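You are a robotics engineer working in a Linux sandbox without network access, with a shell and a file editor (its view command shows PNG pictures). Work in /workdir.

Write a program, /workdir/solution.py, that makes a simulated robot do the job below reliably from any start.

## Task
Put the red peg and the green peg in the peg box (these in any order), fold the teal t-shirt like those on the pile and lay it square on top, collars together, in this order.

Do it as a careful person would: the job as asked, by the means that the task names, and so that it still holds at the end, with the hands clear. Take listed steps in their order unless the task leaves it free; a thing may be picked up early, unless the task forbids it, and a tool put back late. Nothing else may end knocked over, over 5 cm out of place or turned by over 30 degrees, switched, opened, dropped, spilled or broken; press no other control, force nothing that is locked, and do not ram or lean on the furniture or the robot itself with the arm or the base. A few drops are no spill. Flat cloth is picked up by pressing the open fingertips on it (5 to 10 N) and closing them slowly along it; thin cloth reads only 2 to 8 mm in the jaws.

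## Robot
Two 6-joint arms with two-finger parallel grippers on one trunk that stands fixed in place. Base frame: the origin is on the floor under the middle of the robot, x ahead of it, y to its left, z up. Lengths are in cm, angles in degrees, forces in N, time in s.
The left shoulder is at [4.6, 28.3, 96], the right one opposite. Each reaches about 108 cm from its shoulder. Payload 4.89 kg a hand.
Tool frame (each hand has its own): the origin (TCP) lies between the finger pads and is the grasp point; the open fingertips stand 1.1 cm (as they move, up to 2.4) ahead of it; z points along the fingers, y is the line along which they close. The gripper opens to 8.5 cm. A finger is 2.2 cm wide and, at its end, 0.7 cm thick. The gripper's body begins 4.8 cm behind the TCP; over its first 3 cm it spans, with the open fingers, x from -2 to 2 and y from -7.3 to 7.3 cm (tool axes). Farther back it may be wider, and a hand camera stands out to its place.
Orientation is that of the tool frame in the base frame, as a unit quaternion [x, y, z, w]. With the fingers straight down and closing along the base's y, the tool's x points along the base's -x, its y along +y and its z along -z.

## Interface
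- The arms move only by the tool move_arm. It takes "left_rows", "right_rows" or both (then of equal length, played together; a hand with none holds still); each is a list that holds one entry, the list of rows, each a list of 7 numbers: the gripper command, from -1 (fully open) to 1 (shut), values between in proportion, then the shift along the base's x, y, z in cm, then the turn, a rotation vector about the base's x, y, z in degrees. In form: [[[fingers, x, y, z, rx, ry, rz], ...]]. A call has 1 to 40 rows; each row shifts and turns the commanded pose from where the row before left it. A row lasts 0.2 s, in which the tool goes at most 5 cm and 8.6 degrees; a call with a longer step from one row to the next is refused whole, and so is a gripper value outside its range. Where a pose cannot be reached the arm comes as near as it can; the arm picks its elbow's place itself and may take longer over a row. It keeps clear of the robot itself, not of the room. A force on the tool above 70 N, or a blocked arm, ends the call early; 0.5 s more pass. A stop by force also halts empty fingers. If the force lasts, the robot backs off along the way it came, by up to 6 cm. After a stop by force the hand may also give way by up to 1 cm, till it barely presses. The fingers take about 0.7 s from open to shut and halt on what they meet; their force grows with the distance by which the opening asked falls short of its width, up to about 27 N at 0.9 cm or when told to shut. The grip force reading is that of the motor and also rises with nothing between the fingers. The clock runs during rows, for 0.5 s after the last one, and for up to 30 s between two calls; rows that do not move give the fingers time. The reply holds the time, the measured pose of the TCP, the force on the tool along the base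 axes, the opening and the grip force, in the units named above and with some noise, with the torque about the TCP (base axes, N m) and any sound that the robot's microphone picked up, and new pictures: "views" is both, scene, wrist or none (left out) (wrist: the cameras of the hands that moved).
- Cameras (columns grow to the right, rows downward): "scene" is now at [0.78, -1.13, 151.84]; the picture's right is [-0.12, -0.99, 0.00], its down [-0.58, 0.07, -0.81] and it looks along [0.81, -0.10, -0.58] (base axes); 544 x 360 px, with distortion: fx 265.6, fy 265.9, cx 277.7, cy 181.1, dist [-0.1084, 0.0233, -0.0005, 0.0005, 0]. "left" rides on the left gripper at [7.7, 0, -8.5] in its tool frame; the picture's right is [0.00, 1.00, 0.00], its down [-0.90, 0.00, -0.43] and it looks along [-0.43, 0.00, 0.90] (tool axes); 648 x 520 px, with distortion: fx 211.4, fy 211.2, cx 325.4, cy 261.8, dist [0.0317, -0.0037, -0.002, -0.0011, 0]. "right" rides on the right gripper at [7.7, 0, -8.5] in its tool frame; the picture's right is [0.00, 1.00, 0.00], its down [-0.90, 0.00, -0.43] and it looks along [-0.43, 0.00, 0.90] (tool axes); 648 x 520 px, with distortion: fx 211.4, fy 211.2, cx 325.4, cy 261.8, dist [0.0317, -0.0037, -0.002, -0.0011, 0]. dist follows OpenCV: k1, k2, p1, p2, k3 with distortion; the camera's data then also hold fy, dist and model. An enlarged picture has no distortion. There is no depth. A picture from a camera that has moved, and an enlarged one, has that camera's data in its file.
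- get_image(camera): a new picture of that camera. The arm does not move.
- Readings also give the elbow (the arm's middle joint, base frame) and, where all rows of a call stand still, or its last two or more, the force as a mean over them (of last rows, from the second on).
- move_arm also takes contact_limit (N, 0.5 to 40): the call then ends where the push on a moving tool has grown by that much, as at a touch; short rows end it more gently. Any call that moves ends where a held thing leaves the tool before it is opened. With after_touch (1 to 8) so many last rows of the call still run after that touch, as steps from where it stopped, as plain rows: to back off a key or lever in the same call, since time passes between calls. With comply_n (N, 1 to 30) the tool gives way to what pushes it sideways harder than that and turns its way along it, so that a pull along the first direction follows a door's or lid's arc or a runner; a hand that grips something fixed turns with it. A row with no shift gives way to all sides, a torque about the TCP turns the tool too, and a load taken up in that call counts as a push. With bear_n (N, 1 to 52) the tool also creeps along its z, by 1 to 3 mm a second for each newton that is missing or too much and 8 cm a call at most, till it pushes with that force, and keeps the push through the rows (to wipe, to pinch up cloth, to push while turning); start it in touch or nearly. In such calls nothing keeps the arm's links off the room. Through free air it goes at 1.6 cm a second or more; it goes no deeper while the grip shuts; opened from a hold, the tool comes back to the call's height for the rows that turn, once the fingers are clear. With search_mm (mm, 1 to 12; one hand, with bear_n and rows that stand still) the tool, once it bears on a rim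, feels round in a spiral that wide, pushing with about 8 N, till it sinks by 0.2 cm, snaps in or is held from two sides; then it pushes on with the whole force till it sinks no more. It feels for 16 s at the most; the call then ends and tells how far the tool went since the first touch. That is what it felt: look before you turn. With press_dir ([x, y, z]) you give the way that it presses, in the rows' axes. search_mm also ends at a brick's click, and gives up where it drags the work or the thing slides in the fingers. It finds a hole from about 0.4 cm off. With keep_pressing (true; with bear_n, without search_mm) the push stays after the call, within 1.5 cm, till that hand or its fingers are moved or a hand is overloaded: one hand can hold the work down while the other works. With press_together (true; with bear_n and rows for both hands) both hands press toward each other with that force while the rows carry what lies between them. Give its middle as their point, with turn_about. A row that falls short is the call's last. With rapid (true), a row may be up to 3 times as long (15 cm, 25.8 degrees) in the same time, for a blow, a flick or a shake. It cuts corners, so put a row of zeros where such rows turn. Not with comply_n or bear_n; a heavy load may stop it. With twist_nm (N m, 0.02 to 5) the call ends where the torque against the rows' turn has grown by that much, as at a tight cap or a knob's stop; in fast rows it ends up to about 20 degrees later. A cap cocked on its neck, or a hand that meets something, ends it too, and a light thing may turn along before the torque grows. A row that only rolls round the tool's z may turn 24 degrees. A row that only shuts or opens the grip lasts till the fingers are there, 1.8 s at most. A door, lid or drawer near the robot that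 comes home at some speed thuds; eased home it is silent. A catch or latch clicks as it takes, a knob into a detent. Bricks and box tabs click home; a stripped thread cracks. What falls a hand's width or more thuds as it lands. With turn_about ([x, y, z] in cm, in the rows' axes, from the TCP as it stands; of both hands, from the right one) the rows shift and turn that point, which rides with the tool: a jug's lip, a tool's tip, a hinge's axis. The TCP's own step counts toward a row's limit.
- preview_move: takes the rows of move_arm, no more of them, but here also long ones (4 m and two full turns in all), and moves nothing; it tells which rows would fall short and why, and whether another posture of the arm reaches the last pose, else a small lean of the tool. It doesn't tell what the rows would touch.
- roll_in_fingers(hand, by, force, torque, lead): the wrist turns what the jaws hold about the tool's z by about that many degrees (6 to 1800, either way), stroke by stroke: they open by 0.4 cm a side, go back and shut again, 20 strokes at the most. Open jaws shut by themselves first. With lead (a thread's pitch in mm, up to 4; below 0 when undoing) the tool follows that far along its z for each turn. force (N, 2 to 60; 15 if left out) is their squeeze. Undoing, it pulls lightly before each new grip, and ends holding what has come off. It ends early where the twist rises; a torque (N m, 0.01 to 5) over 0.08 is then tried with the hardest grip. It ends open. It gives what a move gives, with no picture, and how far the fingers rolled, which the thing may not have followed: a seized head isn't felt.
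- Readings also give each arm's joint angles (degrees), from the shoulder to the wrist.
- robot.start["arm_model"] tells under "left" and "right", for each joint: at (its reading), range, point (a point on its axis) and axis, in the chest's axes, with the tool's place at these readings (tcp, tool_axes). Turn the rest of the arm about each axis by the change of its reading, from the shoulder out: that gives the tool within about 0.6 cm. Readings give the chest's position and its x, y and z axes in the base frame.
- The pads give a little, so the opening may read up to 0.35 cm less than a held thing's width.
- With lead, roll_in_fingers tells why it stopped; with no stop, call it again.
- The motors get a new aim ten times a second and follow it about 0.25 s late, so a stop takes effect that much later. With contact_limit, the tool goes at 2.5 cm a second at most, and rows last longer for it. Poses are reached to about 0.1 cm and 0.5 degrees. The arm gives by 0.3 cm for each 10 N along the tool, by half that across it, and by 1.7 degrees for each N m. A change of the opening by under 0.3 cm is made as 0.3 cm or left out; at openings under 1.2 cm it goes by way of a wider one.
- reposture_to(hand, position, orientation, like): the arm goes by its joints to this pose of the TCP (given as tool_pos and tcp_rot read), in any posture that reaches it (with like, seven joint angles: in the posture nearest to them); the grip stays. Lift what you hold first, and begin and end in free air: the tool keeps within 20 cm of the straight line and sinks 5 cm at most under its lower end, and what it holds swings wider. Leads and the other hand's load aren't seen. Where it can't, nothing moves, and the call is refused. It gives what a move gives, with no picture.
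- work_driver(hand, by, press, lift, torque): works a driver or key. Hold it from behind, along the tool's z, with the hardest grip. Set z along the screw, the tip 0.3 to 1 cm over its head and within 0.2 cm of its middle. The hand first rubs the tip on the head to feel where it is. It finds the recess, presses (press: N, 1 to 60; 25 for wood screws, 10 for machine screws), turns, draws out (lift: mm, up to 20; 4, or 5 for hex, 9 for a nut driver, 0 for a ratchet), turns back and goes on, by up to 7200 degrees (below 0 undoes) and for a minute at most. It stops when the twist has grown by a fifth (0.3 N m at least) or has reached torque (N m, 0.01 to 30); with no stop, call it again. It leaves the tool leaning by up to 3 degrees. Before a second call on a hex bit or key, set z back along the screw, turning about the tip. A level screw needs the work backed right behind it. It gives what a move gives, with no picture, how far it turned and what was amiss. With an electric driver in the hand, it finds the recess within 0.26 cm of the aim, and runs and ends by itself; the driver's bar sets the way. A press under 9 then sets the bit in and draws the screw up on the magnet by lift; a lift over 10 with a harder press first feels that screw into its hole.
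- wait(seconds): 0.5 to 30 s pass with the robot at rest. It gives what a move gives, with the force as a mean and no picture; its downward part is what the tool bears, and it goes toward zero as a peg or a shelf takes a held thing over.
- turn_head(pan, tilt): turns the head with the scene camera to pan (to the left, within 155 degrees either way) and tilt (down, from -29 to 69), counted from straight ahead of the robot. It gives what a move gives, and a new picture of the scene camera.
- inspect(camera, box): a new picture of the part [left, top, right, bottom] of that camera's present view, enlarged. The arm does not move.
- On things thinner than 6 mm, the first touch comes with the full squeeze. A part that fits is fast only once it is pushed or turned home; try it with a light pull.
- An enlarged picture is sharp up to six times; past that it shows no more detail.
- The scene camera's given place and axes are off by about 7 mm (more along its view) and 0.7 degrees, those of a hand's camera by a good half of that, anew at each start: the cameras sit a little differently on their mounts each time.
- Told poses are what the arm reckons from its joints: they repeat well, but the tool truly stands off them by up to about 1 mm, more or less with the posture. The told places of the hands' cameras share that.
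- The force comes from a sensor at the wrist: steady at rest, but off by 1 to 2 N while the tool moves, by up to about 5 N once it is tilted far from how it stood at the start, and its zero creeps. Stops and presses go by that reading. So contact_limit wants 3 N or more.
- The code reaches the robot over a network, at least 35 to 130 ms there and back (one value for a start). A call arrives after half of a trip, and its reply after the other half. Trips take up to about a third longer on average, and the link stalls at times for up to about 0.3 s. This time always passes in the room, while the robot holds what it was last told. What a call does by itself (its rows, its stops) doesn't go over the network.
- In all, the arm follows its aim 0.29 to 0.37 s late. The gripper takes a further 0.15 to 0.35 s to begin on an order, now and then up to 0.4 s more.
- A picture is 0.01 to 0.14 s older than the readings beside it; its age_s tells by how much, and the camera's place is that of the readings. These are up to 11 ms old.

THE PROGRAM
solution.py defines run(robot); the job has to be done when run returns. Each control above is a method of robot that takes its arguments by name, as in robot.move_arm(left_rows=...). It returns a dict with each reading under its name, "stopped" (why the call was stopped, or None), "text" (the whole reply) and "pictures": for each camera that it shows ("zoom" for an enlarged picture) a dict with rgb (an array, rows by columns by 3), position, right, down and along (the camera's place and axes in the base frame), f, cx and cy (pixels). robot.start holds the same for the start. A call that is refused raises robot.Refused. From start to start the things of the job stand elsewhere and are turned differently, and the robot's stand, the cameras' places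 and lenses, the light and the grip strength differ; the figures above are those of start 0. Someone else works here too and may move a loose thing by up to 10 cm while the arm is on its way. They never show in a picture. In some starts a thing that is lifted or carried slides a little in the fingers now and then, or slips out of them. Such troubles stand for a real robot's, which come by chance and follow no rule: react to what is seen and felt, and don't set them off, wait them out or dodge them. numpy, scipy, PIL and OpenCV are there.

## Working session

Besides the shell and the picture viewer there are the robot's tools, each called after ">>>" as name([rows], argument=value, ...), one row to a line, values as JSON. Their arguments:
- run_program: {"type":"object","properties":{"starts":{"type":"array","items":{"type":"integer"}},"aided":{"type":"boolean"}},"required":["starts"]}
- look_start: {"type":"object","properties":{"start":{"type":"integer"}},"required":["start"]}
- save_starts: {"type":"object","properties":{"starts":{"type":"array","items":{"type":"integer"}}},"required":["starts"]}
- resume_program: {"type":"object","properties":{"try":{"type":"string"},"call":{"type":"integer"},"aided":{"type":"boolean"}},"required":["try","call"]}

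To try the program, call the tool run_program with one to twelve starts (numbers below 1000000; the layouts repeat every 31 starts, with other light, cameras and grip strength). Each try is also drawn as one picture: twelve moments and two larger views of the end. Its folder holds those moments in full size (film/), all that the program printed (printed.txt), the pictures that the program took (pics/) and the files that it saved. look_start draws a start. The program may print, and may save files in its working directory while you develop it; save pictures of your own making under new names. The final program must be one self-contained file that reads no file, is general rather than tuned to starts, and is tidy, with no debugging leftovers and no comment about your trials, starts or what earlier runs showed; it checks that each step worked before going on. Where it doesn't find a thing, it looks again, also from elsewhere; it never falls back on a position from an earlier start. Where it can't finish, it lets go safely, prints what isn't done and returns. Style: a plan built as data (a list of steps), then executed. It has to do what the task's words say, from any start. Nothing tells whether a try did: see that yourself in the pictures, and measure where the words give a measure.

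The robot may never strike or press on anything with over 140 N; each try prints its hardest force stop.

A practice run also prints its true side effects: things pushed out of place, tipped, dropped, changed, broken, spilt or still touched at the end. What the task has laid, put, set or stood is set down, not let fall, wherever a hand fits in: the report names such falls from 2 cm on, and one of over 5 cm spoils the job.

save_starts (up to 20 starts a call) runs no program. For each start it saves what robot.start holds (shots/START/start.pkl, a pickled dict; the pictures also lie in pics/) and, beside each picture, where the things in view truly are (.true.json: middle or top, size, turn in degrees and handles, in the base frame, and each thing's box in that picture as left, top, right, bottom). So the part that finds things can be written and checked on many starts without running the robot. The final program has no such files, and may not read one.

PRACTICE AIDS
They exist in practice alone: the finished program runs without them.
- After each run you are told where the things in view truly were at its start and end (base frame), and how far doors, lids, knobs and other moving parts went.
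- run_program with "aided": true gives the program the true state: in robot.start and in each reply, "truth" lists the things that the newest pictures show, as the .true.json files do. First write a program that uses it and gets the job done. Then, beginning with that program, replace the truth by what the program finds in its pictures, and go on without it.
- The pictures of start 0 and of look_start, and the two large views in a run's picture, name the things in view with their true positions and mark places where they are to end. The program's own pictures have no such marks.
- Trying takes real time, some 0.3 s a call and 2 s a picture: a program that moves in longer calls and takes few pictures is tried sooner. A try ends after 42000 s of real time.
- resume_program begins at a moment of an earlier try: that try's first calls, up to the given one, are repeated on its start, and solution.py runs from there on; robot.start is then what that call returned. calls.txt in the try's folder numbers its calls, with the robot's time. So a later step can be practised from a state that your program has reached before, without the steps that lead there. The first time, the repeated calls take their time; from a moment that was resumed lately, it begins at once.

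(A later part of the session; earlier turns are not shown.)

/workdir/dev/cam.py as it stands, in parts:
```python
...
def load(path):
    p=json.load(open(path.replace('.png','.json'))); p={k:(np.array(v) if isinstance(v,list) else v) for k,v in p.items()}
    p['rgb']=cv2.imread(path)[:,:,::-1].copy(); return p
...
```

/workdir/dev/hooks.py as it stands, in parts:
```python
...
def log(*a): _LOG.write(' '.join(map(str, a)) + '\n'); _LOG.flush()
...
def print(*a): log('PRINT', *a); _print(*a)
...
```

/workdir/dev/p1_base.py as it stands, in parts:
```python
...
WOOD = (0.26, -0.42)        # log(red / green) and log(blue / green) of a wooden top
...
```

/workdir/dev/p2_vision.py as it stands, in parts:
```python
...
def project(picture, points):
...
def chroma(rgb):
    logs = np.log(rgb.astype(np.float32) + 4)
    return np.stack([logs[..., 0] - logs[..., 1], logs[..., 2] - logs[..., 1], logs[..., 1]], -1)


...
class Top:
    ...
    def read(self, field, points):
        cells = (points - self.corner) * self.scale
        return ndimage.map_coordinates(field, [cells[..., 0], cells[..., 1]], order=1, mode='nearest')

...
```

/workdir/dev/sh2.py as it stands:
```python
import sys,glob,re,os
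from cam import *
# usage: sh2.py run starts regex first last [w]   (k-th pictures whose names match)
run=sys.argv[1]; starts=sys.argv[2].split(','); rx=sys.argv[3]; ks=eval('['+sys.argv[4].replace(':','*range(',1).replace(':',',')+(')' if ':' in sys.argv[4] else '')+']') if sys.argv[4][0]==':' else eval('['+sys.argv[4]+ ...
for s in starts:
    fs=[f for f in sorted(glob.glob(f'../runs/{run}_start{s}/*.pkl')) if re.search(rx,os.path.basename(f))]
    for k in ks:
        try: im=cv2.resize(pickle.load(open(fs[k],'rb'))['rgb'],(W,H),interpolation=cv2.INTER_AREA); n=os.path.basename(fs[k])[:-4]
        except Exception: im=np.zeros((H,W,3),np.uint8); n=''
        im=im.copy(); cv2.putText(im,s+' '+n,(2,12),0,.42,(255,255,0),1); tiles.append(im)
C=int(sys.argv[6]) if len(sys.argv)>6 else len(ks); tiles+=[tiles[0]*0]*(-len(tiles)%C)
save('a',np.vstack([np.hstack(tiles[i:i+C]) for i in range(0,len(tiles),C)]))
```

View /workdir/tmp/a.png

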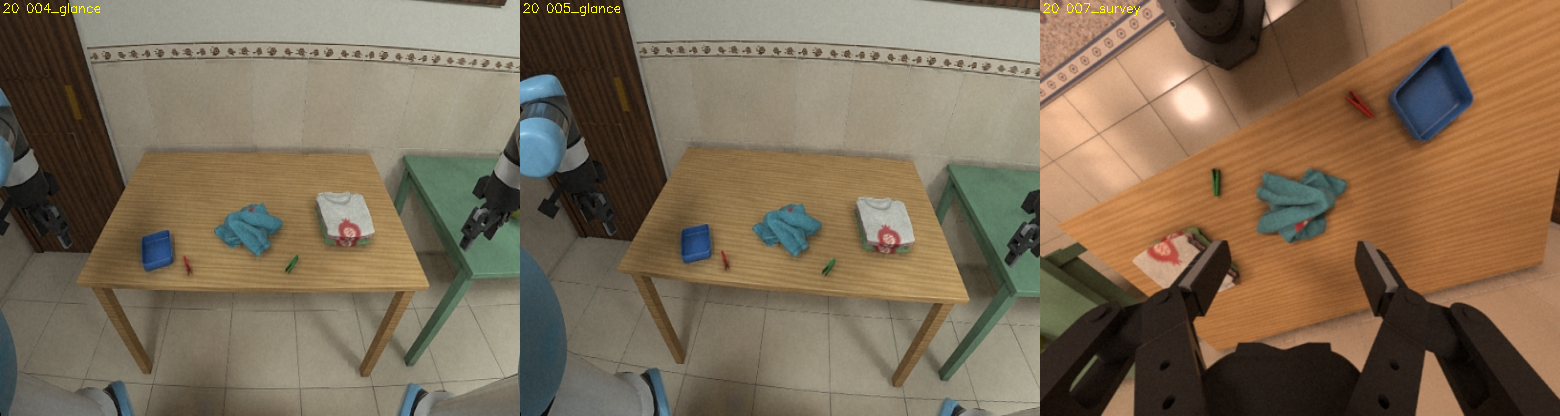

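```bash
cd /workdir/dev; ls ../shots | wc -l; ls ../shots | tr '\n' ' '; ls ../shots/20 ../shots/20/pics; cat > t_col.py <<'E'
import sys,glob,pickle,os
exec(open('p1_base.py').read()+open('p2_vision.py').read())
def stats(p, centre):
    xs=np.mgrid[-14:14:.5,-14:14:.5].reshape(2,-1).T+centre
    pix=project(p,np.c_[xs,np.full(len(xs),74.)])
    H,W=p['rgb'].shape[:2]; ok=((pix>1)&(pix<[W-2,H-2])).all(1)
    c=chroma(p['rgb'][pix[ok,1].astype(int),pix[ok,0].astype(int)])
    c=c[(c[:,0]>0.05)&(c[:,1]<-0.15)&(c[:,2]>3.8)]
    s=chroma(p['rgb'][::4,::4]).reshape(-1,3); w=s[(np.abs(s[:,:2]-WOOD)<.12).all(-1)]
    return np.median(c,0) if len(c)>20 else np.zeros(3), np.median(w,0) if len(w) else np.zeros(3)
for n in sorted(map(int,os.listdir('../shots'))):
    st=pickle.load(open(f'../shots/{n}/start.pkl','rb'))
    import json
    tr=json.load(open(glob.glob(f'../shots/{n}/pics/*scene.true.json')[0]))
    tr=tr if isinstance(tr,list) else tr.get('things',tr)
    c=[t for t in tr if 'teal' in t['name']][0]['centre'][:2]
    out=[]
    for cam in ('scene','left','right'):
        a,b=stats(st['pictures'][cam],np.array(c)); out.append('%5.2f %5.2f %4.1f |%5.2f %5.2f'%(*a,*(b-a)[:2]))
    print(n,'   '.join(out))
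E
python3 t_col.py
```

```text
36
0 1 10 11 12 128 13 14 15 159 16 17 18 19 2 20 21 22 23 24 25 26 27 28 29 3 30 35 4 5 6 66 7 8 9 97 ../shots/20:
pics
start.pkl

../shots/20/pics:
000_left.json
000_left.png
000_left.true.json
000_right.json
000_right.png
000_right.true.json
000_scene.json
000_scene.png
000_scene.true.json
0  0.22 -0.39  4.9 | 0.03 -0.00    0.23 -0.38  4.9 | 0.02 -0.02    0.23 -0.40  5.0 | 0.01 -0.02
1  0.17 -0.36  4.8 | 0.03 -0.01    0.30 -0.43  4.8 | 0.01 -0.01    0.26 -0.38  5.0 | 0.02 -0.02
2  0.23 -0.38  4.8 | 0.01 -0.00    0.24 -0.37  4.6 |-0.01 -0.00    0.22 -0.37  4.7 |-0.00 -0.01
3  0.22 -0.41  4.9 | 0.02 -0.00    0.25 -0.40  4.9 | 0.01 -0.00    0.24 -0.40  4.9 | 0.01 -0.02
4  0.23 -0.35  4.7 | 0.02 -0.01    0.21 -0.35  4.7 | 0.01 -0.01    0.21 -0.35  4.8 | 0.01 -0.01
5  0.22 -0.40  4.8 | 0.03 -0.01    0.21 -0.40  4.9 | 0.02 -0.01    0.23 -0.41  4.7 | 0.01 -0.01
6  0.27 -0.43  4.9 | 0.02 -0.02    0.26 -0.42  5.1 | 0.02 -0.02    0.28 -0.42  4.9 | 0.01 -0.02
7  0.20 -0.40  4.9 | 0.03 -0.00    0.25 -0.41  5.0 | 0.02 -0.02    0.27 -0.44  5.0 | 0.01 -0.00
8  0.25 -0.40  5.0 | 0.02 -0.02    0.28 -0.45  4.9 | 0.01 -0.01    0.20 -0.36  4.9 | 0.01 -0.01
9  0.19 -0.35  4.7 | 0.01 -0.01    0.18 -0.36  4.7 | 0.01 -0.00    0.17 -0.33  4.9 | 0.01 -0.01
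10  0.25 -0.45  4.8 | 0.02 -0.01    0.29 -0.49  4.9 | 0.00  0.01    0.27 -0.47  4.8 | 0.00 -0.01
11  0.27 -0.48  4.6 | 0.01 -0.01    0.24 -0.45  4.8 | 0.01 -0.00    0.25 -0.44  4.8 | 0.01 -0.01
12  0.30 -0.43  4.6 |-0.00 -0.01    0.27 -0.42  4.7 |-0.00  0.00    0.26 -0.43  4.7 |-0.00 -0.00
13  0.25 -0.46  4.8 | 0.02 -0.00    0.25 -0.45  4.9 | 0.01 -0.00    0.24 -0.45  4.8 | 0.02 -0.03
14  0.24 -0.38  4.8 | 0.02 -0.00    0.22 -0.35  4.9 | 0.02 -0.01    0.26 -0.42  4.8 | 0.01 -0.01
15  0.28 -0.42  4.7 | 0.02 -0.02    0.26 -0.42  4.8 | 0.01 -0.01    0.27 -0.42  4.8 | 0.01 -0.02
16  0.27 -0.44  4.7 | 0.02 -0.01    0.25 -0.43  4.6 | 0.01 -0.01    0.25 -0.45  4.7 | 0.01 -0.01
17  0.21 -0.34  4.7 | 0.01 -0.01    0.21 -0.37  4.8 | 0.00  0.01    0.22 -0.34  4.8 | 0.01 -0.01
18  0.28 -0.44  4.7 | 0.01 -0.01    0.27 -0.42  4.9 | 0.01 -0.01    0.25 -0.43  4.9 | 0.01 -0.01
19  0.23 -0.39  4.8 | 0.03 -0.02    0.25 -0.38  4.9 | 0.02 -0.01    0.27 -0.41  4.6 | 0.02 -0.02
20  0.19 -0.39  4.8 | 0.02 -0.01    0.39 -0.51  4.8 |-0.07  0.14    0.21 -0.39  4.9 | 0.01 -0.02
21  0.25 -0.42  4.7 | 0.01 -0.02    0.27 -0.45  4.8 | 0.00 -0.01    0.27 -0.43  4.8 | 0.00 -0.00
22  0.27 -0.46  4.9 | 0.00 -0.01    0.25 -0.45  4.7 |-0.00 -0.00    0.23 -0.43  4.7 |-0.01 -0.00
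23  0.31 -0.45  4.7 | 0.01 -0.01    0.25 -0.42  4.9 | 0.01 -0.00    0.25 -0.41  4.8 | 0.01 -0.02
24  0.20 -0.39  4.6 | 0.01 -0.01    0.25 -0.41  4.5 |-0.01  0.00    0.24 -0.41  4.6 |-0.01 -0.01
25  0.25 -0.43  4.7 | 0.01 -0.02    0.29 -0.47  4.7 |-0.01  0.01    0.22 -0.42  4.9 | 0.01 -0.02
26  0.28 -0.45  5.0 | 0.02 -0.02    0.25 -0.43  5.1 | 0.01 -0.01    0.27 -0.42  5.0 | 0.01 -0.02
27  0.24 -0.40  4.8 | 0.02 -0.02    0.24 -0.41  4.9 | 0.01 -0.01    0.22 -0.41  4.7 | 0.01 -0.01
28  0.19 -0.38  4.8 | 0.03 -0.01    0.27 -0.41  4.9 | 0.01 -0.01    0.24 -0.41  4.9 | 0.01 -0.01
29  0.26 -0.41  4.8 | 0.02 -0.00    0.22 -0.38  4.8 | 0.02 -0.01    0.29 -0.43  4.8 | 0.01 -0.01
30  0.25 -0.39  4.9 | 0.01 -0.02    0.26 -0.42  4.9 | 0.01 -0.01    0.26 -0.42  4.9 | 0.01 -0.02
35  0.19 -0.38  5.0 | 0.03 -0.01    0.22 -0.41  4.9 | 0.02 -0.01    0.20 -0.41  4.8 | 0.01 -0.01
66  0.18 -0.37  4.7 | 0.03 -0.01    0.23 -0.38  4.8 | 0.02 -0.01    0.21 -0.38  4.8 | 0.01 -0.01
97  0.24 -0.38  4.8 | 0.02 -0.00    0.25 -0.39  4.8 | 0.01 -0.01    0.27 -0.40  4.9 | 0.02 -0.01
128  0.22 -0.37  5.0 | 0.03 -0.01    0.18 -0.34  5.1 | 0.02 -0.02    0.16 -0.35  5.0 | 0.01 -0.01
159  0.24 -0.41  4.9 | 0.03 -0.01    0.25 -0.38  5.0 | 0.03 -0.02    0.25 -0.41  4.9 | 0.02 -0.01
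```

```bash
cd /workdir/dev; for s in 6 14 18 24 11; do echo == $s; sed -n '/STEP set it square/,/STEP push/p' ../runs/018_start$s/log.txt | grep -v PIC | cut -c1-250; done
```

```text
== 6
STEP set it square call 208
   packet (R([71.9,-27.2],2,22.3x22.1),0.28)
   TRIAL 3 0 0
   drag (R([71.9,-27.2],2,22.3x22.1),F([74.9,-27.1],2),9.05)
212 drag.touch n14 t329.9 r7647 r[71.9,-27.2,82.5] F[-1.0,0.0,4.0] o8.07 stopped in row 11 (right hand): the force on the tool changed by as much as was asked; the commanded 
   touch 81.11
213 trial.drag n5 t331.5 r7740 r[74.6,-27.1,82.2] F[-7.0,-1.0,9.0] o8.21  
214 ZOOM [[81.8,-24.4,80.6],[83.9,-34.3,81.6],[70.6,-26.5,80.7],[69.2,-16.4,80.9]] [83.7,-25.9,80.7] 85.2 [71.9,-27.4,79.2,-86.0] [73.2,-27.1,77.1,-85.0] [72.6,-26.9,75.0,-88.0]
   packet (R([73.5,-27.1],3,22.2x22.1),0.42)
   drag (R([73.5,-27.1],3,22.2x22.1),R([72.0,-27.3],3,22.2x22.1),9.05)
218 drag.touch n14 t337.8 r7868 r[73.4,-27.0,82.5] F[-1.0,0.0,2.0] o8.03 stopped in row 11 (right hand): the force on the tool changed by as much as was asked; the commanded 
   touch 81.15
219 square_up.drag n5 t339.4 r7953 r[72.1,-27.4,82.3] F[5.0,1.0,9.0] o8.10  
220 ZOOM [[81.8,-24.5,80.5],[83.3,-34.2,81.9],[70.1,-26.5,80.7],[68.9,-16.3,80.8]] [83.7,-25.9,80.9] 84.8 [71.9,-27.4,79.2,-86.0] [73.2,-27.1,77.1,-85.0] [72.6,-26.9,75.0,-88.0]
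   packet (R([73.0,-27.2],3,22.2x22.2),0.43)
STEP push the pile back call 222
== 14
STEP set it square call 185
   packet (R([77.2,-21.6],-5,22.8x20.7),0.89)
   drag (R([77.2,-21.6],-5,22.8x20.7),R([76.1,-21.5],-2,22.8x20.7),9.11)
189 drag.touch n15 t328.7 r7095 r[77.1,-21.6,82.6] F[-0.0,-0.0,3.0] o8.01 stopped in row 12 (right hand): the force on the tool changed by as much as was asked; the commanded 
   touch 81.19
190 square_up.drag n4 t330.2 r7201 r[76.1,-21.5,82.4] F[5.0,-1.0,10.0] o8.09  
191 ZOOM [[86.8,-21.7,80.7],[85.8,-26.3,81.8],[71.7,-25.9,81.4],[79.0,-22.1,80.7]] [87.4,-22.6,80.4] 84.2 [76.1,-21.2,79.2,-92.0] [77.0,-21.6,77.1,-91.0] [76.5,-21.2,75.0,-94.0]
   packet (R([76.9,-21.5],-4,22.6x20.6),1.04)
   TRIAL 3 0 0
   drag (R([76.9,-21.5],-4,22.6x20.6),F([79.9,-21.8],-4),9.11)
195 drag.touch n14 t336.7 r7390 r[76.7,-21.6,82.6] F[-1.0,-1.0,3.0] o8.01 stopped in row 11 (right hand): the force on the tool changed by as much as was asked; the commanded 
   touch 81.17
196 trial.drag n5 t338.4 r7485 r[79.5,-21.6,82.3] F[-6.0,-0.0,11.0] o8.16  
197 ZOOM [[88.8,-21.6,80.2],[87.9,-26.5,81.6],[73.9,-25.8,81.4],[81.1,-22.2,80.8]] [89.2,-22.7,79.7] 84.2 [76.1,-21.2,79.2,-92.0] [77.0,-21.6,77.1,-91.0] [76.5,-21.2,75.0,-94.0]
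   packet (R([78.8,-21.6],-4,22.5x20.6),0.83)
   drag (R([78.8,-21.6],-4,22.5x20.6),R([76.1,-21.5],-2,22.5x20.6),9.11)
201 drag.touch n14 t345.1 r7648 r[78.7,-21.5,82.6] F[-1.0,-0.0,3.0] o8.01 stopped in row 11 (right hand): the force on the tool changed by as much as was asked; the commanded 
   touch 81.16
202 square_up.drag n5 t346.8 r7769 r[76.1,-21.5,82.3] F[6.0,-1.0,10.0] o8.11  
203 ZOOM [[87.4,-21.5,80.6],[86.2,-26.0,81.9],[72.0,-25.8,81.6],[79.3,-22.1,80.8]] [87.9,-22.4,80.2] 84.2 [76.1,-21.2,79.2,-92.0] [77.0,-21.6,77.1,-91.0] [76.5,-21.2,75.0,-94.0]
   packet (R([77.2,-21.4],-3,22.7x20.5),0.99)
STEP push the pile back call 205
== 18
STEP set it square call 167
   packet (R([72.7,-26.1],8,22.9x20.9),0.68)
   drag (R([72.7,-26.1],8,22.9x20.9),R([73.2,-25.6],3,22.9x20.9),9.08)
171 drag.touch n14 t307.8 r7429 r[72.5,-26.2,82.7] F[1.0,-1.0,3.0] o8.07 stopped in row 11 (right hand): the force on the tool changed by as much as was asked; the commanded 
   touch 81.33
172 square_up.drag n4 t309.3 r7508 r[73.0,-25.7,82.4] F[-2.0,-3.0,10.0] o8.25  
173 ZOOM [[80.7,-25.3,82.1],[81.3,-28.7,81.3],[73.2,-30.7,80.6],[68.2,-16.2,81.2]] [83.0,-24.3,80.7] 84.5 [73.4,-25.2,79.2,-88.0] [74.7,-25.1,77.1,-87.0] [73.8,-24.8,75.0,-90.0]
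   packet (R([72.7,-26.1],8,23.0x20.9),0.75)
   drag (R([72.7,-26.1],8,23.0x20.9),R([73.2,-25.6],3,23.0x20.9),9.08)
177 drag.touch n15 t316.1 r7674 r[72.6,-26.1,82.6] F[0.0,0.0,4.0] o8.07 stopped in row 12 (right hand): the force on the tool changed by as much as was asked; the commanded 
   touch 81.27
178 square_up.drag n4 t317.7 r7756 r[73.0,-25.8,82.4] F[-2.0,-3.0,9.0] o8.25  
179 ZOOM [[80.8,-25.3,82.0],[81.3,-28.7,81.3],[73.2,-30.7,80.6],[68.2,-16.2,81.1]] [83.1,-24.2,80.7] 84.5 [73.4,-25.2,79.2,-88.0] [74.7,-25.1,77.1,-87.0] [73.8,-24.8,75.0,-90.0]
   packet (R([72.8,-26.1],8,22.9x20.9),0.74)
   TRIAL 0 2.2 8
   drag (R([72.8,-26.1],8,22.9x20.9),F([72.5,-23.9],16),9.08)
183 drag.touch n15 t324.4 r7887 r[72.8,-26.1,82.7] F[1.0,-0.0,3.0] o8.07 stopped in row 12 (right hand): the force on the tool changed by as much as was asked; the commanded 
   touch 81.31
184 trial.drag n5 t326.2 r7968 r[72.3,-24.1,82.3] F[2.0,-4.0,7.0] o8.25  
185 ZOOM [[80.6,-24.9,82.0],[81.2,-28.6,81.3],[72.9,-30.1,80.7],[67.7,-15.8,80.9]] [83.1,-23.8,80.4] 84.4 [73.4,-25.2,79.2,-88.0] [74.7,-25.1,77.1,-87.0] [73.8,-24.8,75.0,-90.0]
   packet (R([72.7,-26.0],8,22.9x21.1),0.63)
   drag (R([72.7,-26.0],8,22.9x21.1),R([73.2,-25.6],3,22.9x21.1),9.08)
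189 drag.touch n14 t332.8 r8096 r[72.6,-26.0,82.6] F[1.0,-0.0,3.0] o8.05 stopped in row 11 (right hand): the force on the tool changed by as much as was asked; the commanded 
   touch 81.24
190 square_up.drag n4 t334.3 r8156 r[73.0,-25.8,82.3] F[-1.0,-4.0,10.0] o8.25  
191 ZOOM [[80.7,-25.0,81.8],[81.2,-28.6,81.3],[72.8,-30.0,80.5],[67.8,-15.8,81.0]] [83.3,-23.8,80.4] 84.2 [73.4,-25.2,79.2,-88.0] [74.7,-25.1,77.1,-87.0] [73.8,-24.8,75.0,-90.0]
   packet (R([72.7,-25.9],8,22.9x21.2),0.54)
   drag (R([72.7,-25.9],8,22.9x21.2),R([73.2,-25.6],3,22.9x21.2),9.08)
195 drag.touch n15 t341.1 r8255 r[72.6,-25.8,82.7] F[0.0,0.0,3.0] o8.07 stopped in row 12 (right hand): the force on the tool changed by as much as was asked; the commanded 
   touch 81.29
196 square_up.drag n4 t342.6 r8302 r[73.0,-25.7,82.3] F[-1.0,-2.0,10.0] o8.20  
197 ZOOM [[80.7,-25.0,81.7],[81.2,-28.6,81.2],[72.8,-29.9,80.5],[67.8,-15.8,81.0]] [83.4,-23.8,80.4] 84.2 [73.4,-25.2,79.2,-88.0] [74.7,-25.1,77.1,-87.0] [73.8,-24.8,75.0,-90.0]
   packet (R([72.7,-25.9],8,22.8x21.1),0.64)
STEP push the pile back call 199
== 24
STEP set it square call 200
   packet (R([68.1,-12.5],-2,22.9x20.3),0.79)
   TRIAL -2.5 -1 -6
   drag (R([68.1,-12.5],-2,22.9x20.3),F([65.5,-13.4],-8),9.08)
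204 drag.touch n15 t364.8 r8274 r[67.9,-12.4,82.7] F[-0.0,-1.0,3.0] o8.04 stopped in row 12 (right hand): the force on the tool changed by as much as was asked; the commanded 
   touch 81.35
205 trial.drag n5 t366.4 r8335 r[65.6,-13.3,82.4] F[5.0,1.0,9.0] o8.12  
206 ZOOM [[78.8,-9.8,81.9],[78.2,-16.2,81.1],[64.1,-13.2,80.7],[62.8,-4.6,81.1]] [76.8,-13.2,81.0] 84.2 [67.8,-12.7,79.2,-92.0] [68.8,-12.9,77.1,-91.0] [68.5,-12.6,75.0,-93.0]
   packet (R([67.4,-12.6],-3,22.9x20.3),0.75)
STEP push the pile back call 208
== 11
STEP set it square call 182
   packet (R([69.6,-30.5],4,22.9x21.9),0.57)
   TRIAL -2.5 -1 -6
   drag (R([69.6,-30.5],4,22.9x21.9),F([67.1,-31.7],-2),9.04)
186 drag.touch n14 t324.1 r7259 r[69.4,-30.5,82.6] F[1.0,0.0,3.0] o8.09 stopped in row 11 (right hand): the force on the tool changed by as much as was asked; the commanded 
   touch 81.21
187 trial.drag n5 t325.8 r7338 r[67.1,-31.7,82.2] F[5.0,1.0,8.0] o8.20  
188 ZOOM [[79.2,-29.1,82.1],[79.3,-35.6,81.1],[65.8,-37.5,80.9],[60.9,-20.8,82.2]] [78.2,-30.2,82.2] 84.6 [69.8,-30.4,79.2,-87.0] [71.1,-30.2,77.1,-86.0] [70.6,-30.0,75.0,-89.0]
   packet (R([68.1,-31.1],-1,22.8x21.5),0.64)
   drag (R([68.1,-31.1],-1,22.8x21.5),R([70.0,-30.6],3,22.8x21.5),9.04)
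192 drag.touch n15 t332.1 r7477 r[68.0,-31.0,82.6] F[0.0,0.0,3.0] o8.09 stopped in row 12 (right hand): the force on the tool changed by as much as was asked; the commanded 
   touch 81.21
193 square_up.drag n5 t333.7 r7570 r[69.6,-30.7,82.2] F[-4.0,-2.0,8.0] o8.23  
194 ZOOM [[79.4,-28.9,82.2],[79.6,-35.6,80.8],[66.6,-37.3,81.1],[61.0,-20.9,82.3]] [78.5,-29.9,82.2] 84.9 [69.8,-30.4,79.2,-87.0] [71.1,-30.2,77.1,-86.0] [70.6,-30.0,75.0,-89.0]
   packet (R([68.4,-31.1],0,22.6x21.5),0.58)
   drag (R([68.4,-31.1],0,22.6x21.5),R([70.0,-30.6],3,22.6x21.5),9.04)
198 drag.touch n15 t340.2 r7718 r[68.3,-31.2,82.6] F[0.0,0.0,3.0] o8.09 stopped in row 12 (right hand): the force on the tool changed by as much as was asked; the commanded 
   touch 81.18
199 square_up.drag n5 t341.8 r7804 r[69.7,-30.6,82.2] F[-4.0,-2.0,9.0] o8.20  
200 ZOOM [[80.0,-28.4,82.1],[80.3,-35.2,80.8],[67.6,-37.0,80.9],[61.3,-20.9,82.3]] [79.2,-29.4,82.3] 85.0 [69.8,-30.4,79.2,-87.0] [71.1,-30.2,77.1,-86.0] [70.6,-30.0,75.0,-89.0]
   packet (R([69.1,-30.9],2,22.6x21.6),0.49)
STEP push the pile back call 202
```

>>> save_starts(starts=[200,201,202,203,204,205,206,207,208,209,210,211,212,213,214,215,216,217,218,219])

```text
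shots/200: start.pkl, pics/000_scene.true.json, pics/000_right.true.json, pics/000_left.true.json
shots/201: start.pkl, pics/000_scene.true.json, pics/000_right.true.json, pics/000_left.true.json
shots/202: start.pkl, pics/000_scene.true.json, pics/000_right.true.json, pics/000_left.true.json
shots/203: start.pkl, pics/000_scene.true.json, pics/000_right.true.json, pics/000_left.true.json
shots/204: start.pkl, pics/000_scene.true.json, pics/000_right.true.json, pics/000_left.true.json
shots/205: start.pkl, pics/000_scene.true.json, pics/000_right.true.json, pics/000_left.true.json
shots/206: start.pkl, pics/000_scene.true.json, pics/000_right.true.json, pics/000_left.true.json
shots/207: start.pkl, pics/000_scene.true.json, pics/000_right.true.json, pics/000_left.true.json
shots/208: start.pkl, pics/000_scene.true.json, pics/000_right.true.json, pics/000_left.true.json
shots/209: start.pkl, pics/000_scene.true.json, pics/000_right.true.json, pics/000_left.true.json
shots/210: start.pkl, pics/000_scene.true.json, pics/000_right.true.json, pics/000_left.true.json
shots/211: start.pkl, pics/000_scene.true.json, pics/000_right.true.json, pics/000_left.true.json
shots/212: start.pkl, pics/000_scene.true.json, pics/000_right.true.json, pics/000_left.true.json
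shots/213: start.pkl, pics/000_scene.true.json, pics/000_right.true.json, pics/000_left.true.json
shots/214: start.pkl, pics/000_scene.true.json, pics/000_right.true.json, pics/000_left.true.json
shots/215: start.pkl, pics/000_scene.true.json, pics/000_right.true.json, pics/000_left.true.json
shots/216: start.pkl, pics/000_scene.true.json, pics/000_right.true.json, pics/000_left.true.json
shots/217: start.pkl, pics/000_scene.true.json, pics/000_right.true.json, pics/000_left.true.json
shots/218: start.pkl, pics/000_scene.true.json, pics/000_right.true.json, pics/000_left.true.json
shots/219: start.pkl, pics/000_scene.true.json, pics/000_right.true.json, pics/000_left.true.json
```

```bash
cd /workdir/dev; python3 t_col.py | tail -20 | cut -c1-120; rm -f ../tmp/a.png; python3 sh2.py 018 6,14,18,24,11 'z_drag|z_release' 1,2,-1 400
```

```text
200  0.21 -0.39  4.9 | 0.02 -0.01    0.20 -0.39  4.9 | 0.01 -0.01    0.18 -0.36  5.0 | 0.01 -0.02
201  0.23 -0.42  4.8 | 0.03 -0.01    0.23 -0.39  4.8 | 0.02 -0.01    0.24 -0.41  4.9 | 0.01 -0.01
202  0.25 -0.44  4.8 | 0.01 -0.01    0.20 -0.41  4.8 | 0.01 -0.01    0.19 -0.41  4.7 | 0.01 -0.01
203  0.28 -0.46  4.6 | 0.01 -0.01    0.28 -0.46  4.9 | 0.01 -0.01    0.27 -0.46  4.8 | 0.01 -0.02
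204  0.22 -0.39  4.8 | 0.03 -0.00    0.21 -0.37  4.8 | 0.02 -0.01    0.19 -0.37  4.8 | 0.01 -0.01
205  0.24 -0.42  4.8 | 0.02 -0.01    0.20 -0.38  4.9 | 0.02 -0.01    0.23 -0.40  4.7 | 0.02 -0.01
206  0.22 -0.41  4.9 | 0.02 -0.01    0.21 -0.35  4.9 | 0.02 -0.01    0.20 -0.36  4.9 | 0.01 -0.01
207  0.23 -0.41  4.9 | 0.02 -0.00    0.24 -0.42  4.9 | 0.01 -0.01    0.24 -0.41  4.9 | 0.01 -0.01
208  0.26 -0.40  4.6 | 0.01 -0.01    0.21 -0.36  4.6 | 0.01 -0.01    0.23 -0.38  4.6 |-0.00 -0.00
209  0.29 -0.45  4.8 | 0.00 -0.01    0.24 -0.44  4.5 |-0.00  0.00    0.27 -0.45  4.7 | 0.00 -0.00
210  0.24 -0.38  4.6 | 0.01 -0.02    0.23 -0.43  4.6 | 0.00 -0.01    0.28 -0.45  4.6 | 0.00 -0.01
211  0.24 -0.40  4.7 | 0.02 -0.01    0.23 -0.42  4.6 | 0.01 -0.01    0.20 -0.36  4.6 | 0.01 -0.01
212  0.24 -0.40  4.6 | 0.02 -0.01    0.25 -0.39  4.7 | 0.01 -0.01    0.17 -0.37  4.7 | 0.01 -0.02
213  0.20 -0.41  4.9 | 0.02 -0.01    0.21 -0.41  4.8 | 0.01 -0.00    0.17 -0.41  5.0 | 0.01 -0.02
214  0.20 -0.38  4.8 | 0.03 -0.01    0.19 -0.37  4.8 | 0.02 -0.01    0.20 -0.39  4.9 | 0.01 -0.01
215  0.22 -0.36  5.2 | 0.02 -0.01    0.19 -0.30  5.1 | 0.05 -0.07    0.19 -0.36  5.0 | 0.01 -0.02
216  0.22 -0.38  4.9 | 0.02 -0.02    0.25 -0.39  5.0 | 0.01 -0.01    0.22 -0.38  5.0 | 0.01 -0.02
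217  0.26 -0.47  5.0 | 0.01 -0.01    0.22 -0.42  5.0 | 0.01 -0.01    0.25 -0.44  5.0 | 0.01 -0.02
218  0.21 -0.39  4.9 | 0.03 -0.00    0.18 -0.39  4.8 | 0.02 -0.01    0.18 -0.37  4.8 | 0.01 -0.02
219  0.19 -0.40  4.9 | 0.02 -0.01    0.23 -0.43  4.5 | 0.01 -0.00    0.22 -0.41  4.7 | 0.01 -0.01
```

View /workdir/tmp/a.png

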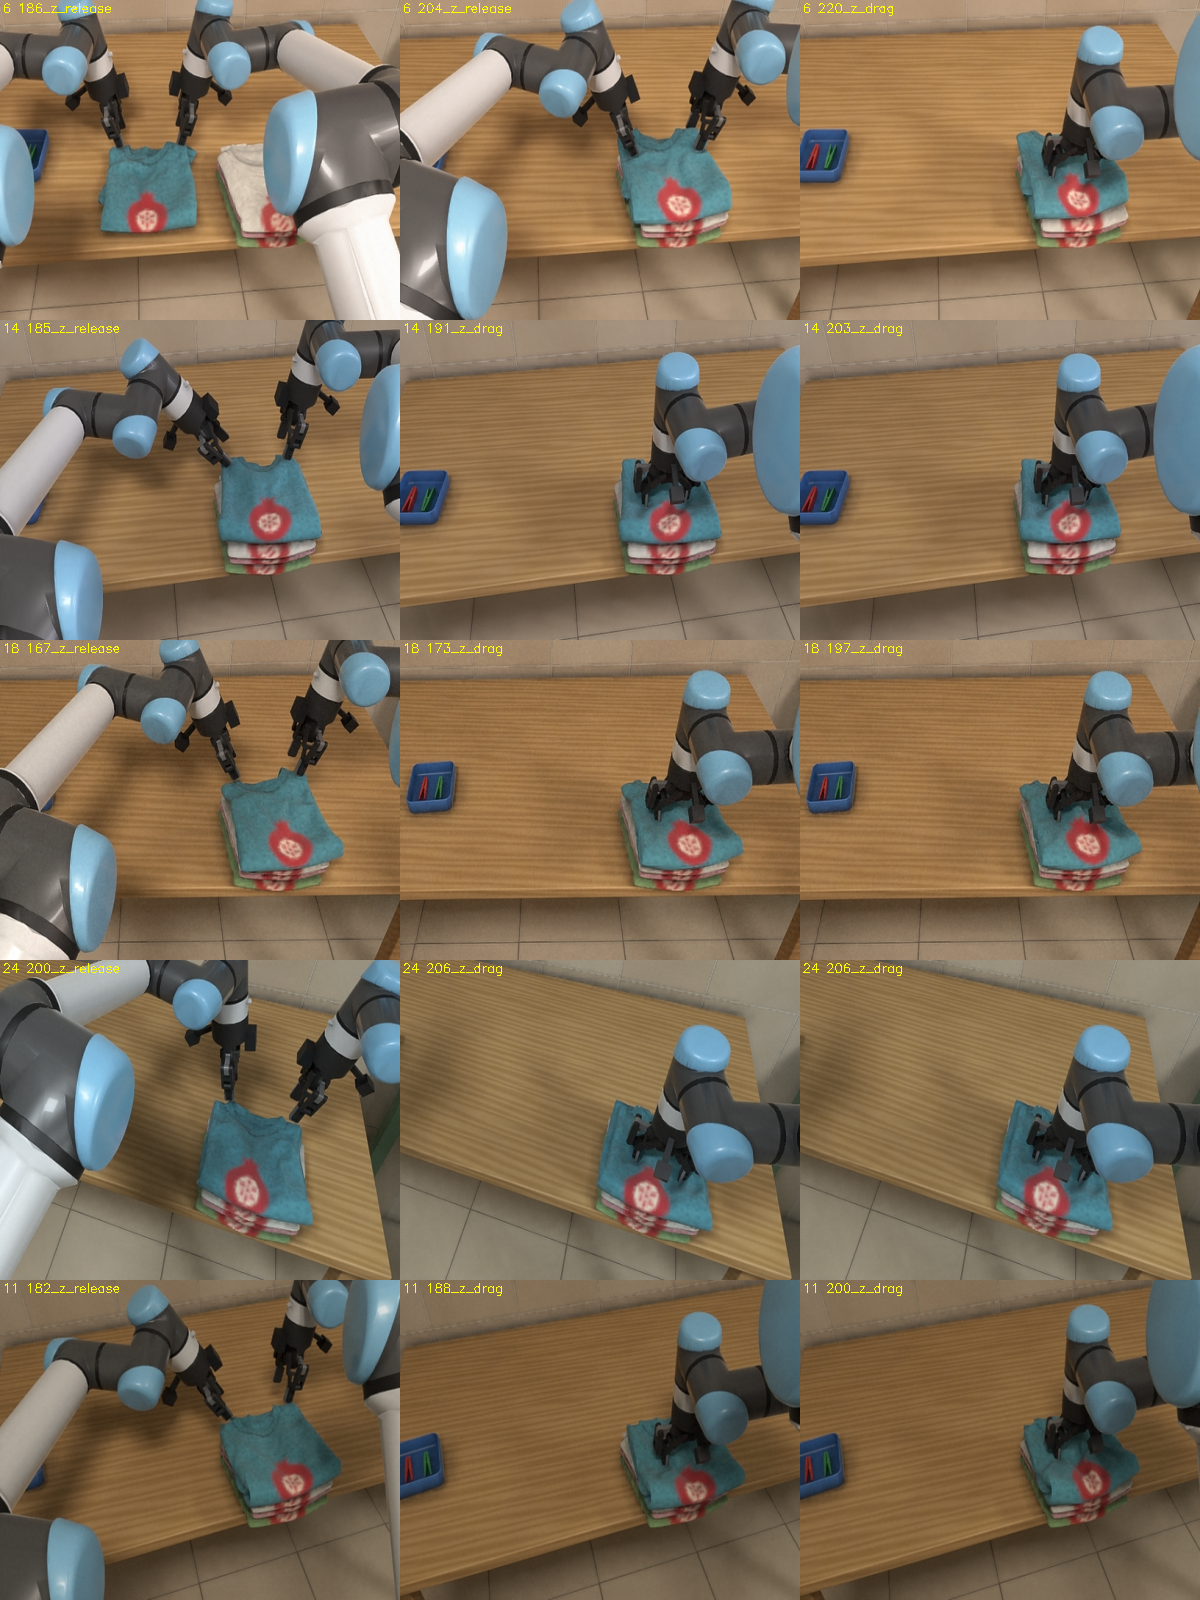

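```bash
cd /workdir/dev; sed -n '/STEP lay the shirt/,/STEP set it/p' ../runs/018_start18/log.txt | cut -c1-230; rm -f ../tmp/a.png; python3 sh2.py 018 18 '1(48|53|54|55|57|59|61|62|63|69|99)_' 0,1,2,3,4,5,6,7,8,9,10 420 4
```

```text
STEP lay the shirt on the pile call 146
148 PIC 148_measure_packet left t0.0 [[83.9,-0.2,74.6],[85.6,-3.8,74.6],[77.6,-5.5,74.9],[73.1,10.4,75.3]] [87.6,1.4,75.0] 78.0 [[89.4,-10.1,74.2],[87.3,9.6,75.1],[67.4,11.5,75.7],[66.4,-9.9,76.1]]
   packet (R([77.9,0.0],-1,22.7x21.1),0.65)
150 pinch.press n4 t282.6 r6562 l[87.2,7.1,76.8] F[-1.0,0.0,6.0] o6.55 r[87.0,-7.6,76.7] F[-0.0,1.0,6.0] o6.53  
151 stack.pinch n10 t286.0 r6703 l[84.0,7.3,78.7] F[0.0,1.0,-0.0] o0.35 r[83.7,-7.7,78.6] F[-0.0,1.0,0.0] o0.80  
152 stack n6 t287.9 r6792 l[76.9,7.7,85.4] F[0.0,0.0,0.0] o0.35 r[76.7,-7.8,85.4] F[-0.0,2.0,0.0] o0.80  
153 ZOOM [[78.6,0.3,82.6],[78.1,-3.8,82.7],[76.6,-5.6,76.0],[73.1,10.5,75.4]] [77.8,1.5,83.9] 86.9
154 PIC 154_lying_cloth left t0.0 [[78.6,0.3,82.6],[78.1,-3.8,82.7],[76.6,-5.6,76.0],[73.1,10.5,75.4]] [77.8,1.5,83.9] 86.9 
155 PIC 155_lying_cloth right t0.0 [[78.6,0.3,82.6],[78.1,-3.8,82.7],[76.6,-5.6,76.0],[73.1,10.5,75.4]] [77.8,1.5,83.9] 86.9 
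   layer_left False
156 stack n14 t291.9 r6960 l[59.3,-17.3,103.7] F[-1.0,-0.0,-0.0] o0.35 r[59.6,-33.4,103.8] F[-1.0,2.0,0.0] o0.80  
157 ZOOM [[61.4,-24.8,101.3],[60.8,-29.4,101.1],[58.9,-30.9,93.5],[59.6,-16.6,88.5]] [60.4,-23.8,102.6] 105.3
158 stack n16 t296.0 r7142 l[79.6,-16.9,84.6] F[-2.0,-0.0,1.0] o0.35 r[79.9,-32.9,84.8] F[-1.0,2.0,1.0] o0.80  
159 ZOOM [[80.5,-24.7,82.0],[80.8,-28.7,81.9],[72.8,-31.0,81.1],[68.0,-16.3,81.0]] [80.7,-23.4,83.6] 86.4
160 stack.release n5 t297.8 r7200 l[81.3,-17.0,84.3] F[-1.0,1.0,-0.0] o5.47 r[81.7,-32.9,84.4] F[-0.0,0.0,0.0] o5.47  
163 ZOOM [[80.7,-25.3,82.2],[81.3,-28.7,81.4],[73.1,-31.0,81.1],[68.0,-16.3,81.0]] [83.0,-24.3,81.0] 84.8 [73.4,-25.2,79.2,-88.0] [74.7,-25.1,77.1,-87.0] [73.8,-24.8,75.0,-90.0]
164 stack.release n3 t299.6 r7267 l[84.6,-16.9,85.7] F[-1.0,1.0,0.0] o5.47 r[85.0,-32.6,86.0] F[-0.0,0.0,-0.0] o5.47  
167 ZOOM [[80.7,-25.3,82.1],[81.3,-28.7,81.3],[73.2,-31.1,81.1],[68.0,-16.3,81.0]] [82.9,-24.2,80.7] 84.4 [73.4,-25.2,79.2,-88.0] [74.7,-25.1,77.1,-87.0] [73.8,-24.8,75.0,-90.0]
STEP set it square call 167
```

View /workdir/tmp/a.png

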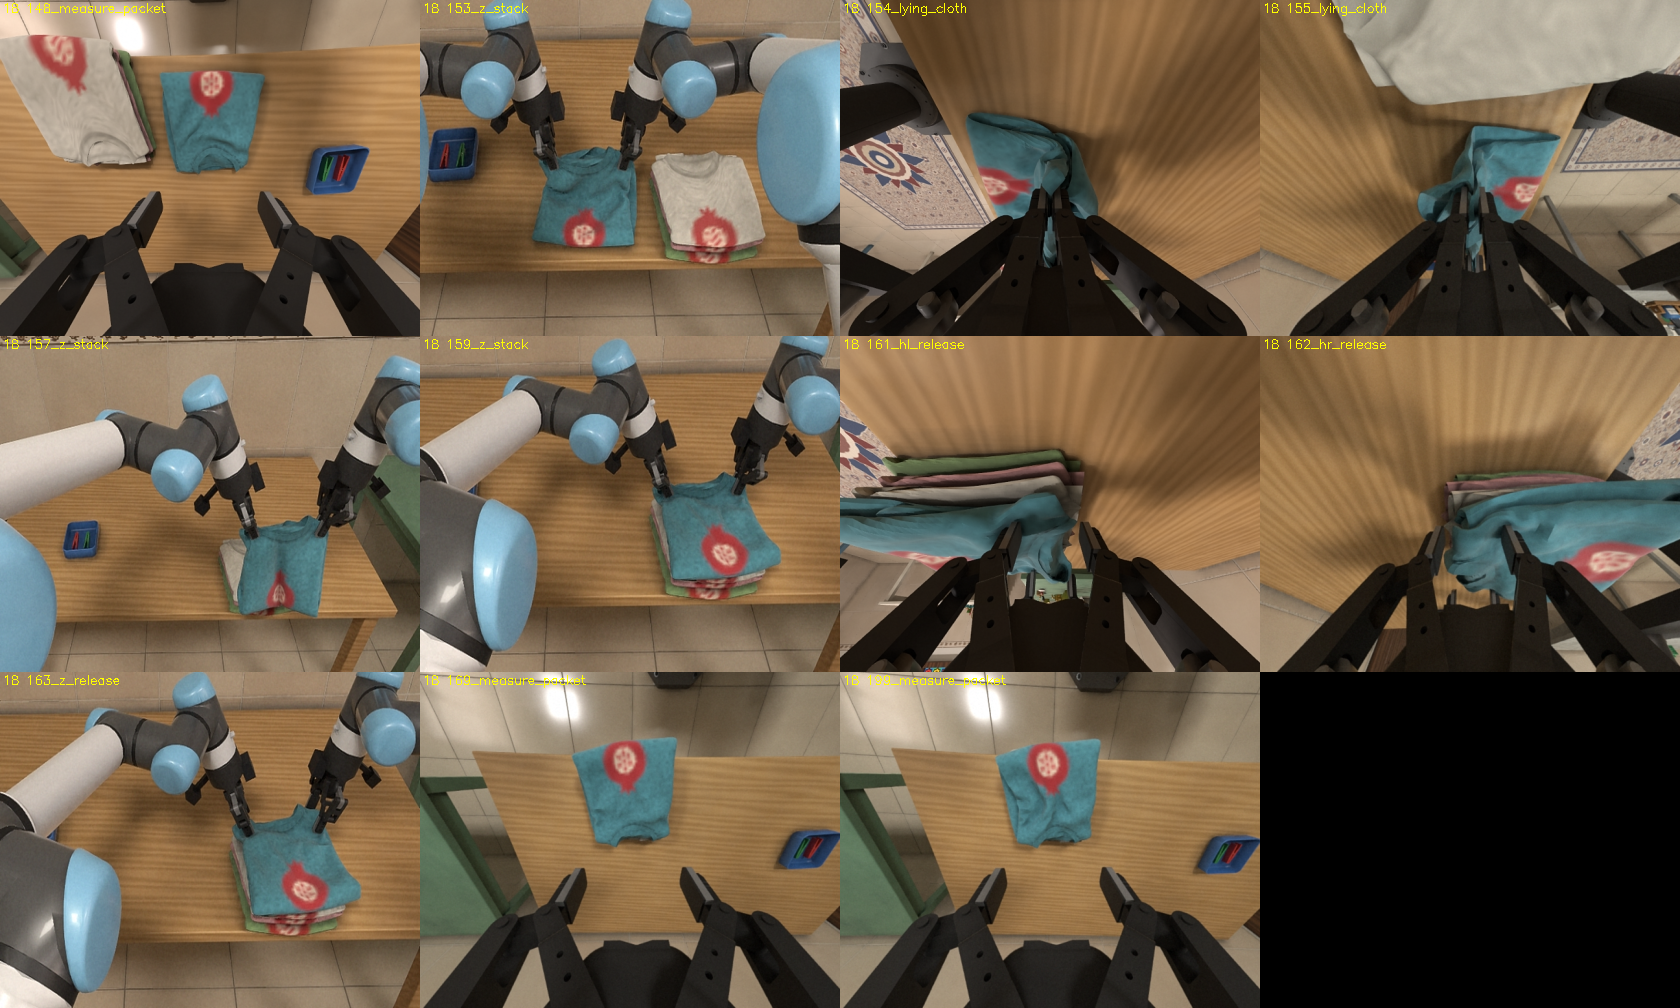

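```bash
cd /workdir/dev; cat > t_st.py <<'E'
import re,glob,sys
for d in sorted(glob.glob('../runs/01[5-9]_*')+glob.glob('../runs/02*')):
    try: L=open(d+'/log.txt').read().split('\n')
    except: continue
    out=[]; last=None; trk=None; on=False
    for l in L:
        if l.startswith('STEP'): on='lay the shirt on' in l or 'set it square' in l or 'square' in l
        if l.startswith('   track'): trk=l.split()[1]
        if not on: continue
        if 'stack.pinch' in l: out.append('\n    pinch '+' '.join(re.findall(r' o([\d.]+)',l)))
        if 'layer_left' in l: out.append('LL '+l.split()[-1])
        if l.startswith('   packet'): out.append(l.split()[1])
        if 'PRINT' in l: out.append('!'+l[-30:])
    if out: print(d[8:],'pile',trk,' '.join(out)[:900])
E
python3 t_st.py
```

```text
015_start11 pile R([93.1,-56.2],5,23.1x21.3) (R([83.3,-4.7],-0,20.5x22.1),2.98) !_packet the fold is not square 
    pinch 0.39 0.64 (R([70.3,-31.5],2,19.7x22.7),4.02) !_packet the fold is not square !hirt is not square on the pile
015_start3 pile R([87.3,-16.2],-24,23.4x21.5) (R([83.6,7.9],2,21.1x23.7),2.18) !_packet the fold is not square 
    pinch 0.36 0.20 (R([73.6,-17.7],-17,18.6x23.9),5.56) !_packet the fold is not square !hirt is not square on the pile
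015_start4 pile R([77.5,-43.4],-4,23.2x21.2) (R([78.1,-5.6],-12,21.2x21.7),3.05) !_packet the fold is not square 
    pinch 0.40 0.44 (R([65.8,-32.2],15,22.6x24.2),3.03) !_packet the fold is not square !hirt is not square on the pile
016_start0 pile R([90.4,-53.0],-23,23.1x21.4) (R([89.0,4.3],1,23.5x21.9),1.08) 
    pinch 0.23 0.35 LL True !: an arm fell short of its aim (R([89.2,3.3],4,22.6x20.8),1.02) 
    pinch 0.32 0.32 LL True !: an arm fell short of its aim
016_start13 pile R([84.7,-68.8],16,23.1x21.5) (R([82.4,-5.3],0,23.1x21.4),0.92) 
    pinch 0.05 0.37 
    pinch 5.96 5.96 !e pile: a hand caught no cloth (R([82.4,-5.2],-2,22.8x21.1),0.79) 
    pinch 0.21 0.53 LL True !pile: the hands missed a layer (R([85.9,-5.0],-5,23.2x21.8),0.71) 
    pinch 0.37 0.37 LL True !pile: the hands missed a layer (R([90.9,-4.9],-17,22.8x22.0),0.78) !: an arm fell short of its aim (R([82.5,-6.2],-0,23.5x22.0),1.08) 
    pinch 0.28 0.44 LL False (R([70.0,-32.7],2,22.9x22.5),0.71) !rt on the pile: forced restart
016_start2 pile R([87.7,-25.8],9,23.2x21.4) (R([77.2,12.6],-1,23.3x21.4),0.64) 
    pinch 0.52 0.48 LL False !pile: the hands missed a layer (R([79.6,12.6],-1,23.0x21.5),0.57) 
    pinch 0.40 0.29 LL True !pile: the hands missed a layer (R([82.4,12.2],3,22.7x21.7),0.61) 
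    pinch 0.40 0.40 LL False (R([69.2,-12.5],-4,23.0x22.3),0.98) !rt on the pile: forced restart
016_start5 pile R([93.4,-48.2],19,23.2x21.4) (R([82.6,0.5],-2,23.4x21.9),0.44) 
    pinch 0.31 0.21 LL False !pile: the hands missed a layer (R([84.3,0.3],-4,23.4x21.8),0.52) 
    pinch 0.31 0.52 LL False !pile: the hands missed a layer (R([85.7,0.3],-5,23.1x21.7),0.60) 
    pinch 0.44 0.29 LL True !pile: the hands missed a layer (R([89.1,0.5],-9,23.3x21.8),0.54) 
    pinch 0.31 0.31 LL True !: an arm fell short of its aim
017_start10 pile R([93.1,-17.3],9,23.0x21.5) (R([77.6,1.5],-3,22.6x23.3),1.04) 
    pinch 0.56 0.69 LL False (R([73.3,-26.3],2,23.1x22.5),0.68)
017_start12 pile R([73.7,-21.6],-5,23.3x21.0) (R([78.3,3.8],1,23.2x22.0),0.68) 
    pinch 0.65 0.65 LL False (R([78.2,-24.3],3,18.8x21.9),2.21) !_packet the fold is not square !hirt is not square on the pile (R([78.3,-24.3],3,19.2x22.0),1.84) !_packet the fold is not square 
    pinch 1.08 0.40 LL True !pile: the hands missed a layer (R([80.8,-24.1],-4,17.0x23.0),1.08) !_packet the fold is not square 
    pinch 1.08 0.89 LL True !pile: the hands missed a layer (R([84.4,-23.6],-10,14.5x22.1),0.71) !_packet the fold is not square 
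    pinch 0.76 0.65 LL True !pile: the hands missed a layer
017_start17 pile R([80.8,-19.6],-14,23.2x21.4) (R([73.4,8.0],-3,23.2x20.8),0.59) 
    pinch 0.56 0.72 LL False (R([69.1,-17.9],1,23.2x21.0),0.53)
017_start40 pile R([98.3,-11.5],-13,23.4x21.3) (R([84.4,4.7],3,22.8x21.3),0.86) 
    pinch 0.72 0.68 LL False (R([76.6,-21.8],2,23.1x21.2),1.23)
017_start7 pile R([74.5,-20.7],-1,23.0x21.4) (R([83.3,4.5],0,23.2x21.0),0.41) 
    pinch 0.73 0.64 LL False (R([77.1,-20.5],-3,22.6x21.0),0.90) !hirt is not square on the pile (R([77.0,-20.5],-4,22.8x21.1),0.93) 
    pinch 0.81 0.73 LL False (R([77.4,-19.8],-9,21.6x21.5),0.85) !_packet the fold is not square !hirt is not square on the pile (R([77.4,-19.7],-9,21.6x21.5),0.95) !_packet the fold is not square 
    pinch 0.84 0.87 LL False (R([79.0,-20.0],-6,20.3x21.8),0.99) !_packet the fold is not square !hirt is not square on the pile (R([79.0,-20.1],-7,20.3x21.8),1.06) !_packet the fold is not square 
    pinch 0.81 1.09 LL False (R([79.4,-20.3],-1,19.2x22.9),0.52) !_packet the fold is not square !hirt is not square on the pile
017_start8 pile R([76.9,-33.8],20,23.4x21.3) (R([73.7,6.6],-2,23.3x21.6),1.16) 
    pinch 0.37 0.65 LL True !pile: the hands missed a layer (R([76.0,6.6],-2,22.5x22.1),0.92) 
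    pinch 0.41 0.71 LL False (R([69.7,-20.3],6,23.0x22.6),1.21)
018_start11 pile R([93.7,-55.3],7,23.1x21.4) (R([78.6,-5.1],2,23.2x21.4),0.44) 
    pinch 0.53 0.87 LL False (R([69.6,-30.5],4,22.9x21.9),0.57) (R([68.1,-31.1],-1,22.8x21.5),0.64) (R([68.4,-31.1],0,22.6x21.5),0.58) (R([69.1,-30.9],2,22.6x21.6),0.49)
018_start14 pile R([89.2,-53.8],-8,23.3x21.4) (R([84.9,4.7],-1,22.1x19.9),1.28) 
    pinch 0.68 0.52 LL False (R([77.2,-21.6],-5,22.8x20.7),0.89) (R([76.9,-21.5],-4,22.6x20.6),1.04) (R([78.8,-21.6],-4,22.5x20.6),0.83) (R([77.2,-21.4],-3,22.7x20.5),0.99)
018_start18 pile R([89.8,-38.3],-10,23.3x21.3) (R([77.9,0.0],-1,22.7x21.1),0.65) 
    pinch 0.35 0.80 LL False (R([72.7,-26.1],8,22.9x20.9),0.68) (R([72.7,-26.1],8,23.0x20.9),0.75) (R([72.8,-26.1],8,22.9x20.9),0.74) (R([72.7,-26.0],8,22.9x21.1),0.63) (R([72.7,-25.9],8,22.9x21.2),0.54) (R([72.7,-25.9],8,22.8x21.1),0.64)
018_start24 pile R([85.5,-11.4],-0,23.2x21.4) (R([72.4,11.6],2,23.2x20.3),0.56) 
    pinch 0.56 0.60 LL False (R([68.1,-12.5],-2,22.9x20.3),0.79) (R([67.4,-12.6],-3,22.9x20.3),0.75)
018_start6 pile R([93.0,-45.7],31,23.0x21.4) (R([77.3,-0.3],-2,23.1x21.8),0.62) 
    pinch 0.37 0.70 LL True !pile: the hands missed a layer (R([76.8,-0.3],-3,22.2x22.4),0.48) 
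    pinch 0.81 0.78 LL False (R([71.9,-27.2],2,22.3x22.1),0.28) (R([73.5,-27.1],3,22.2x22.1),0.42) (R([73.0,-27.2],3,22.2x22.2),0.43)
```

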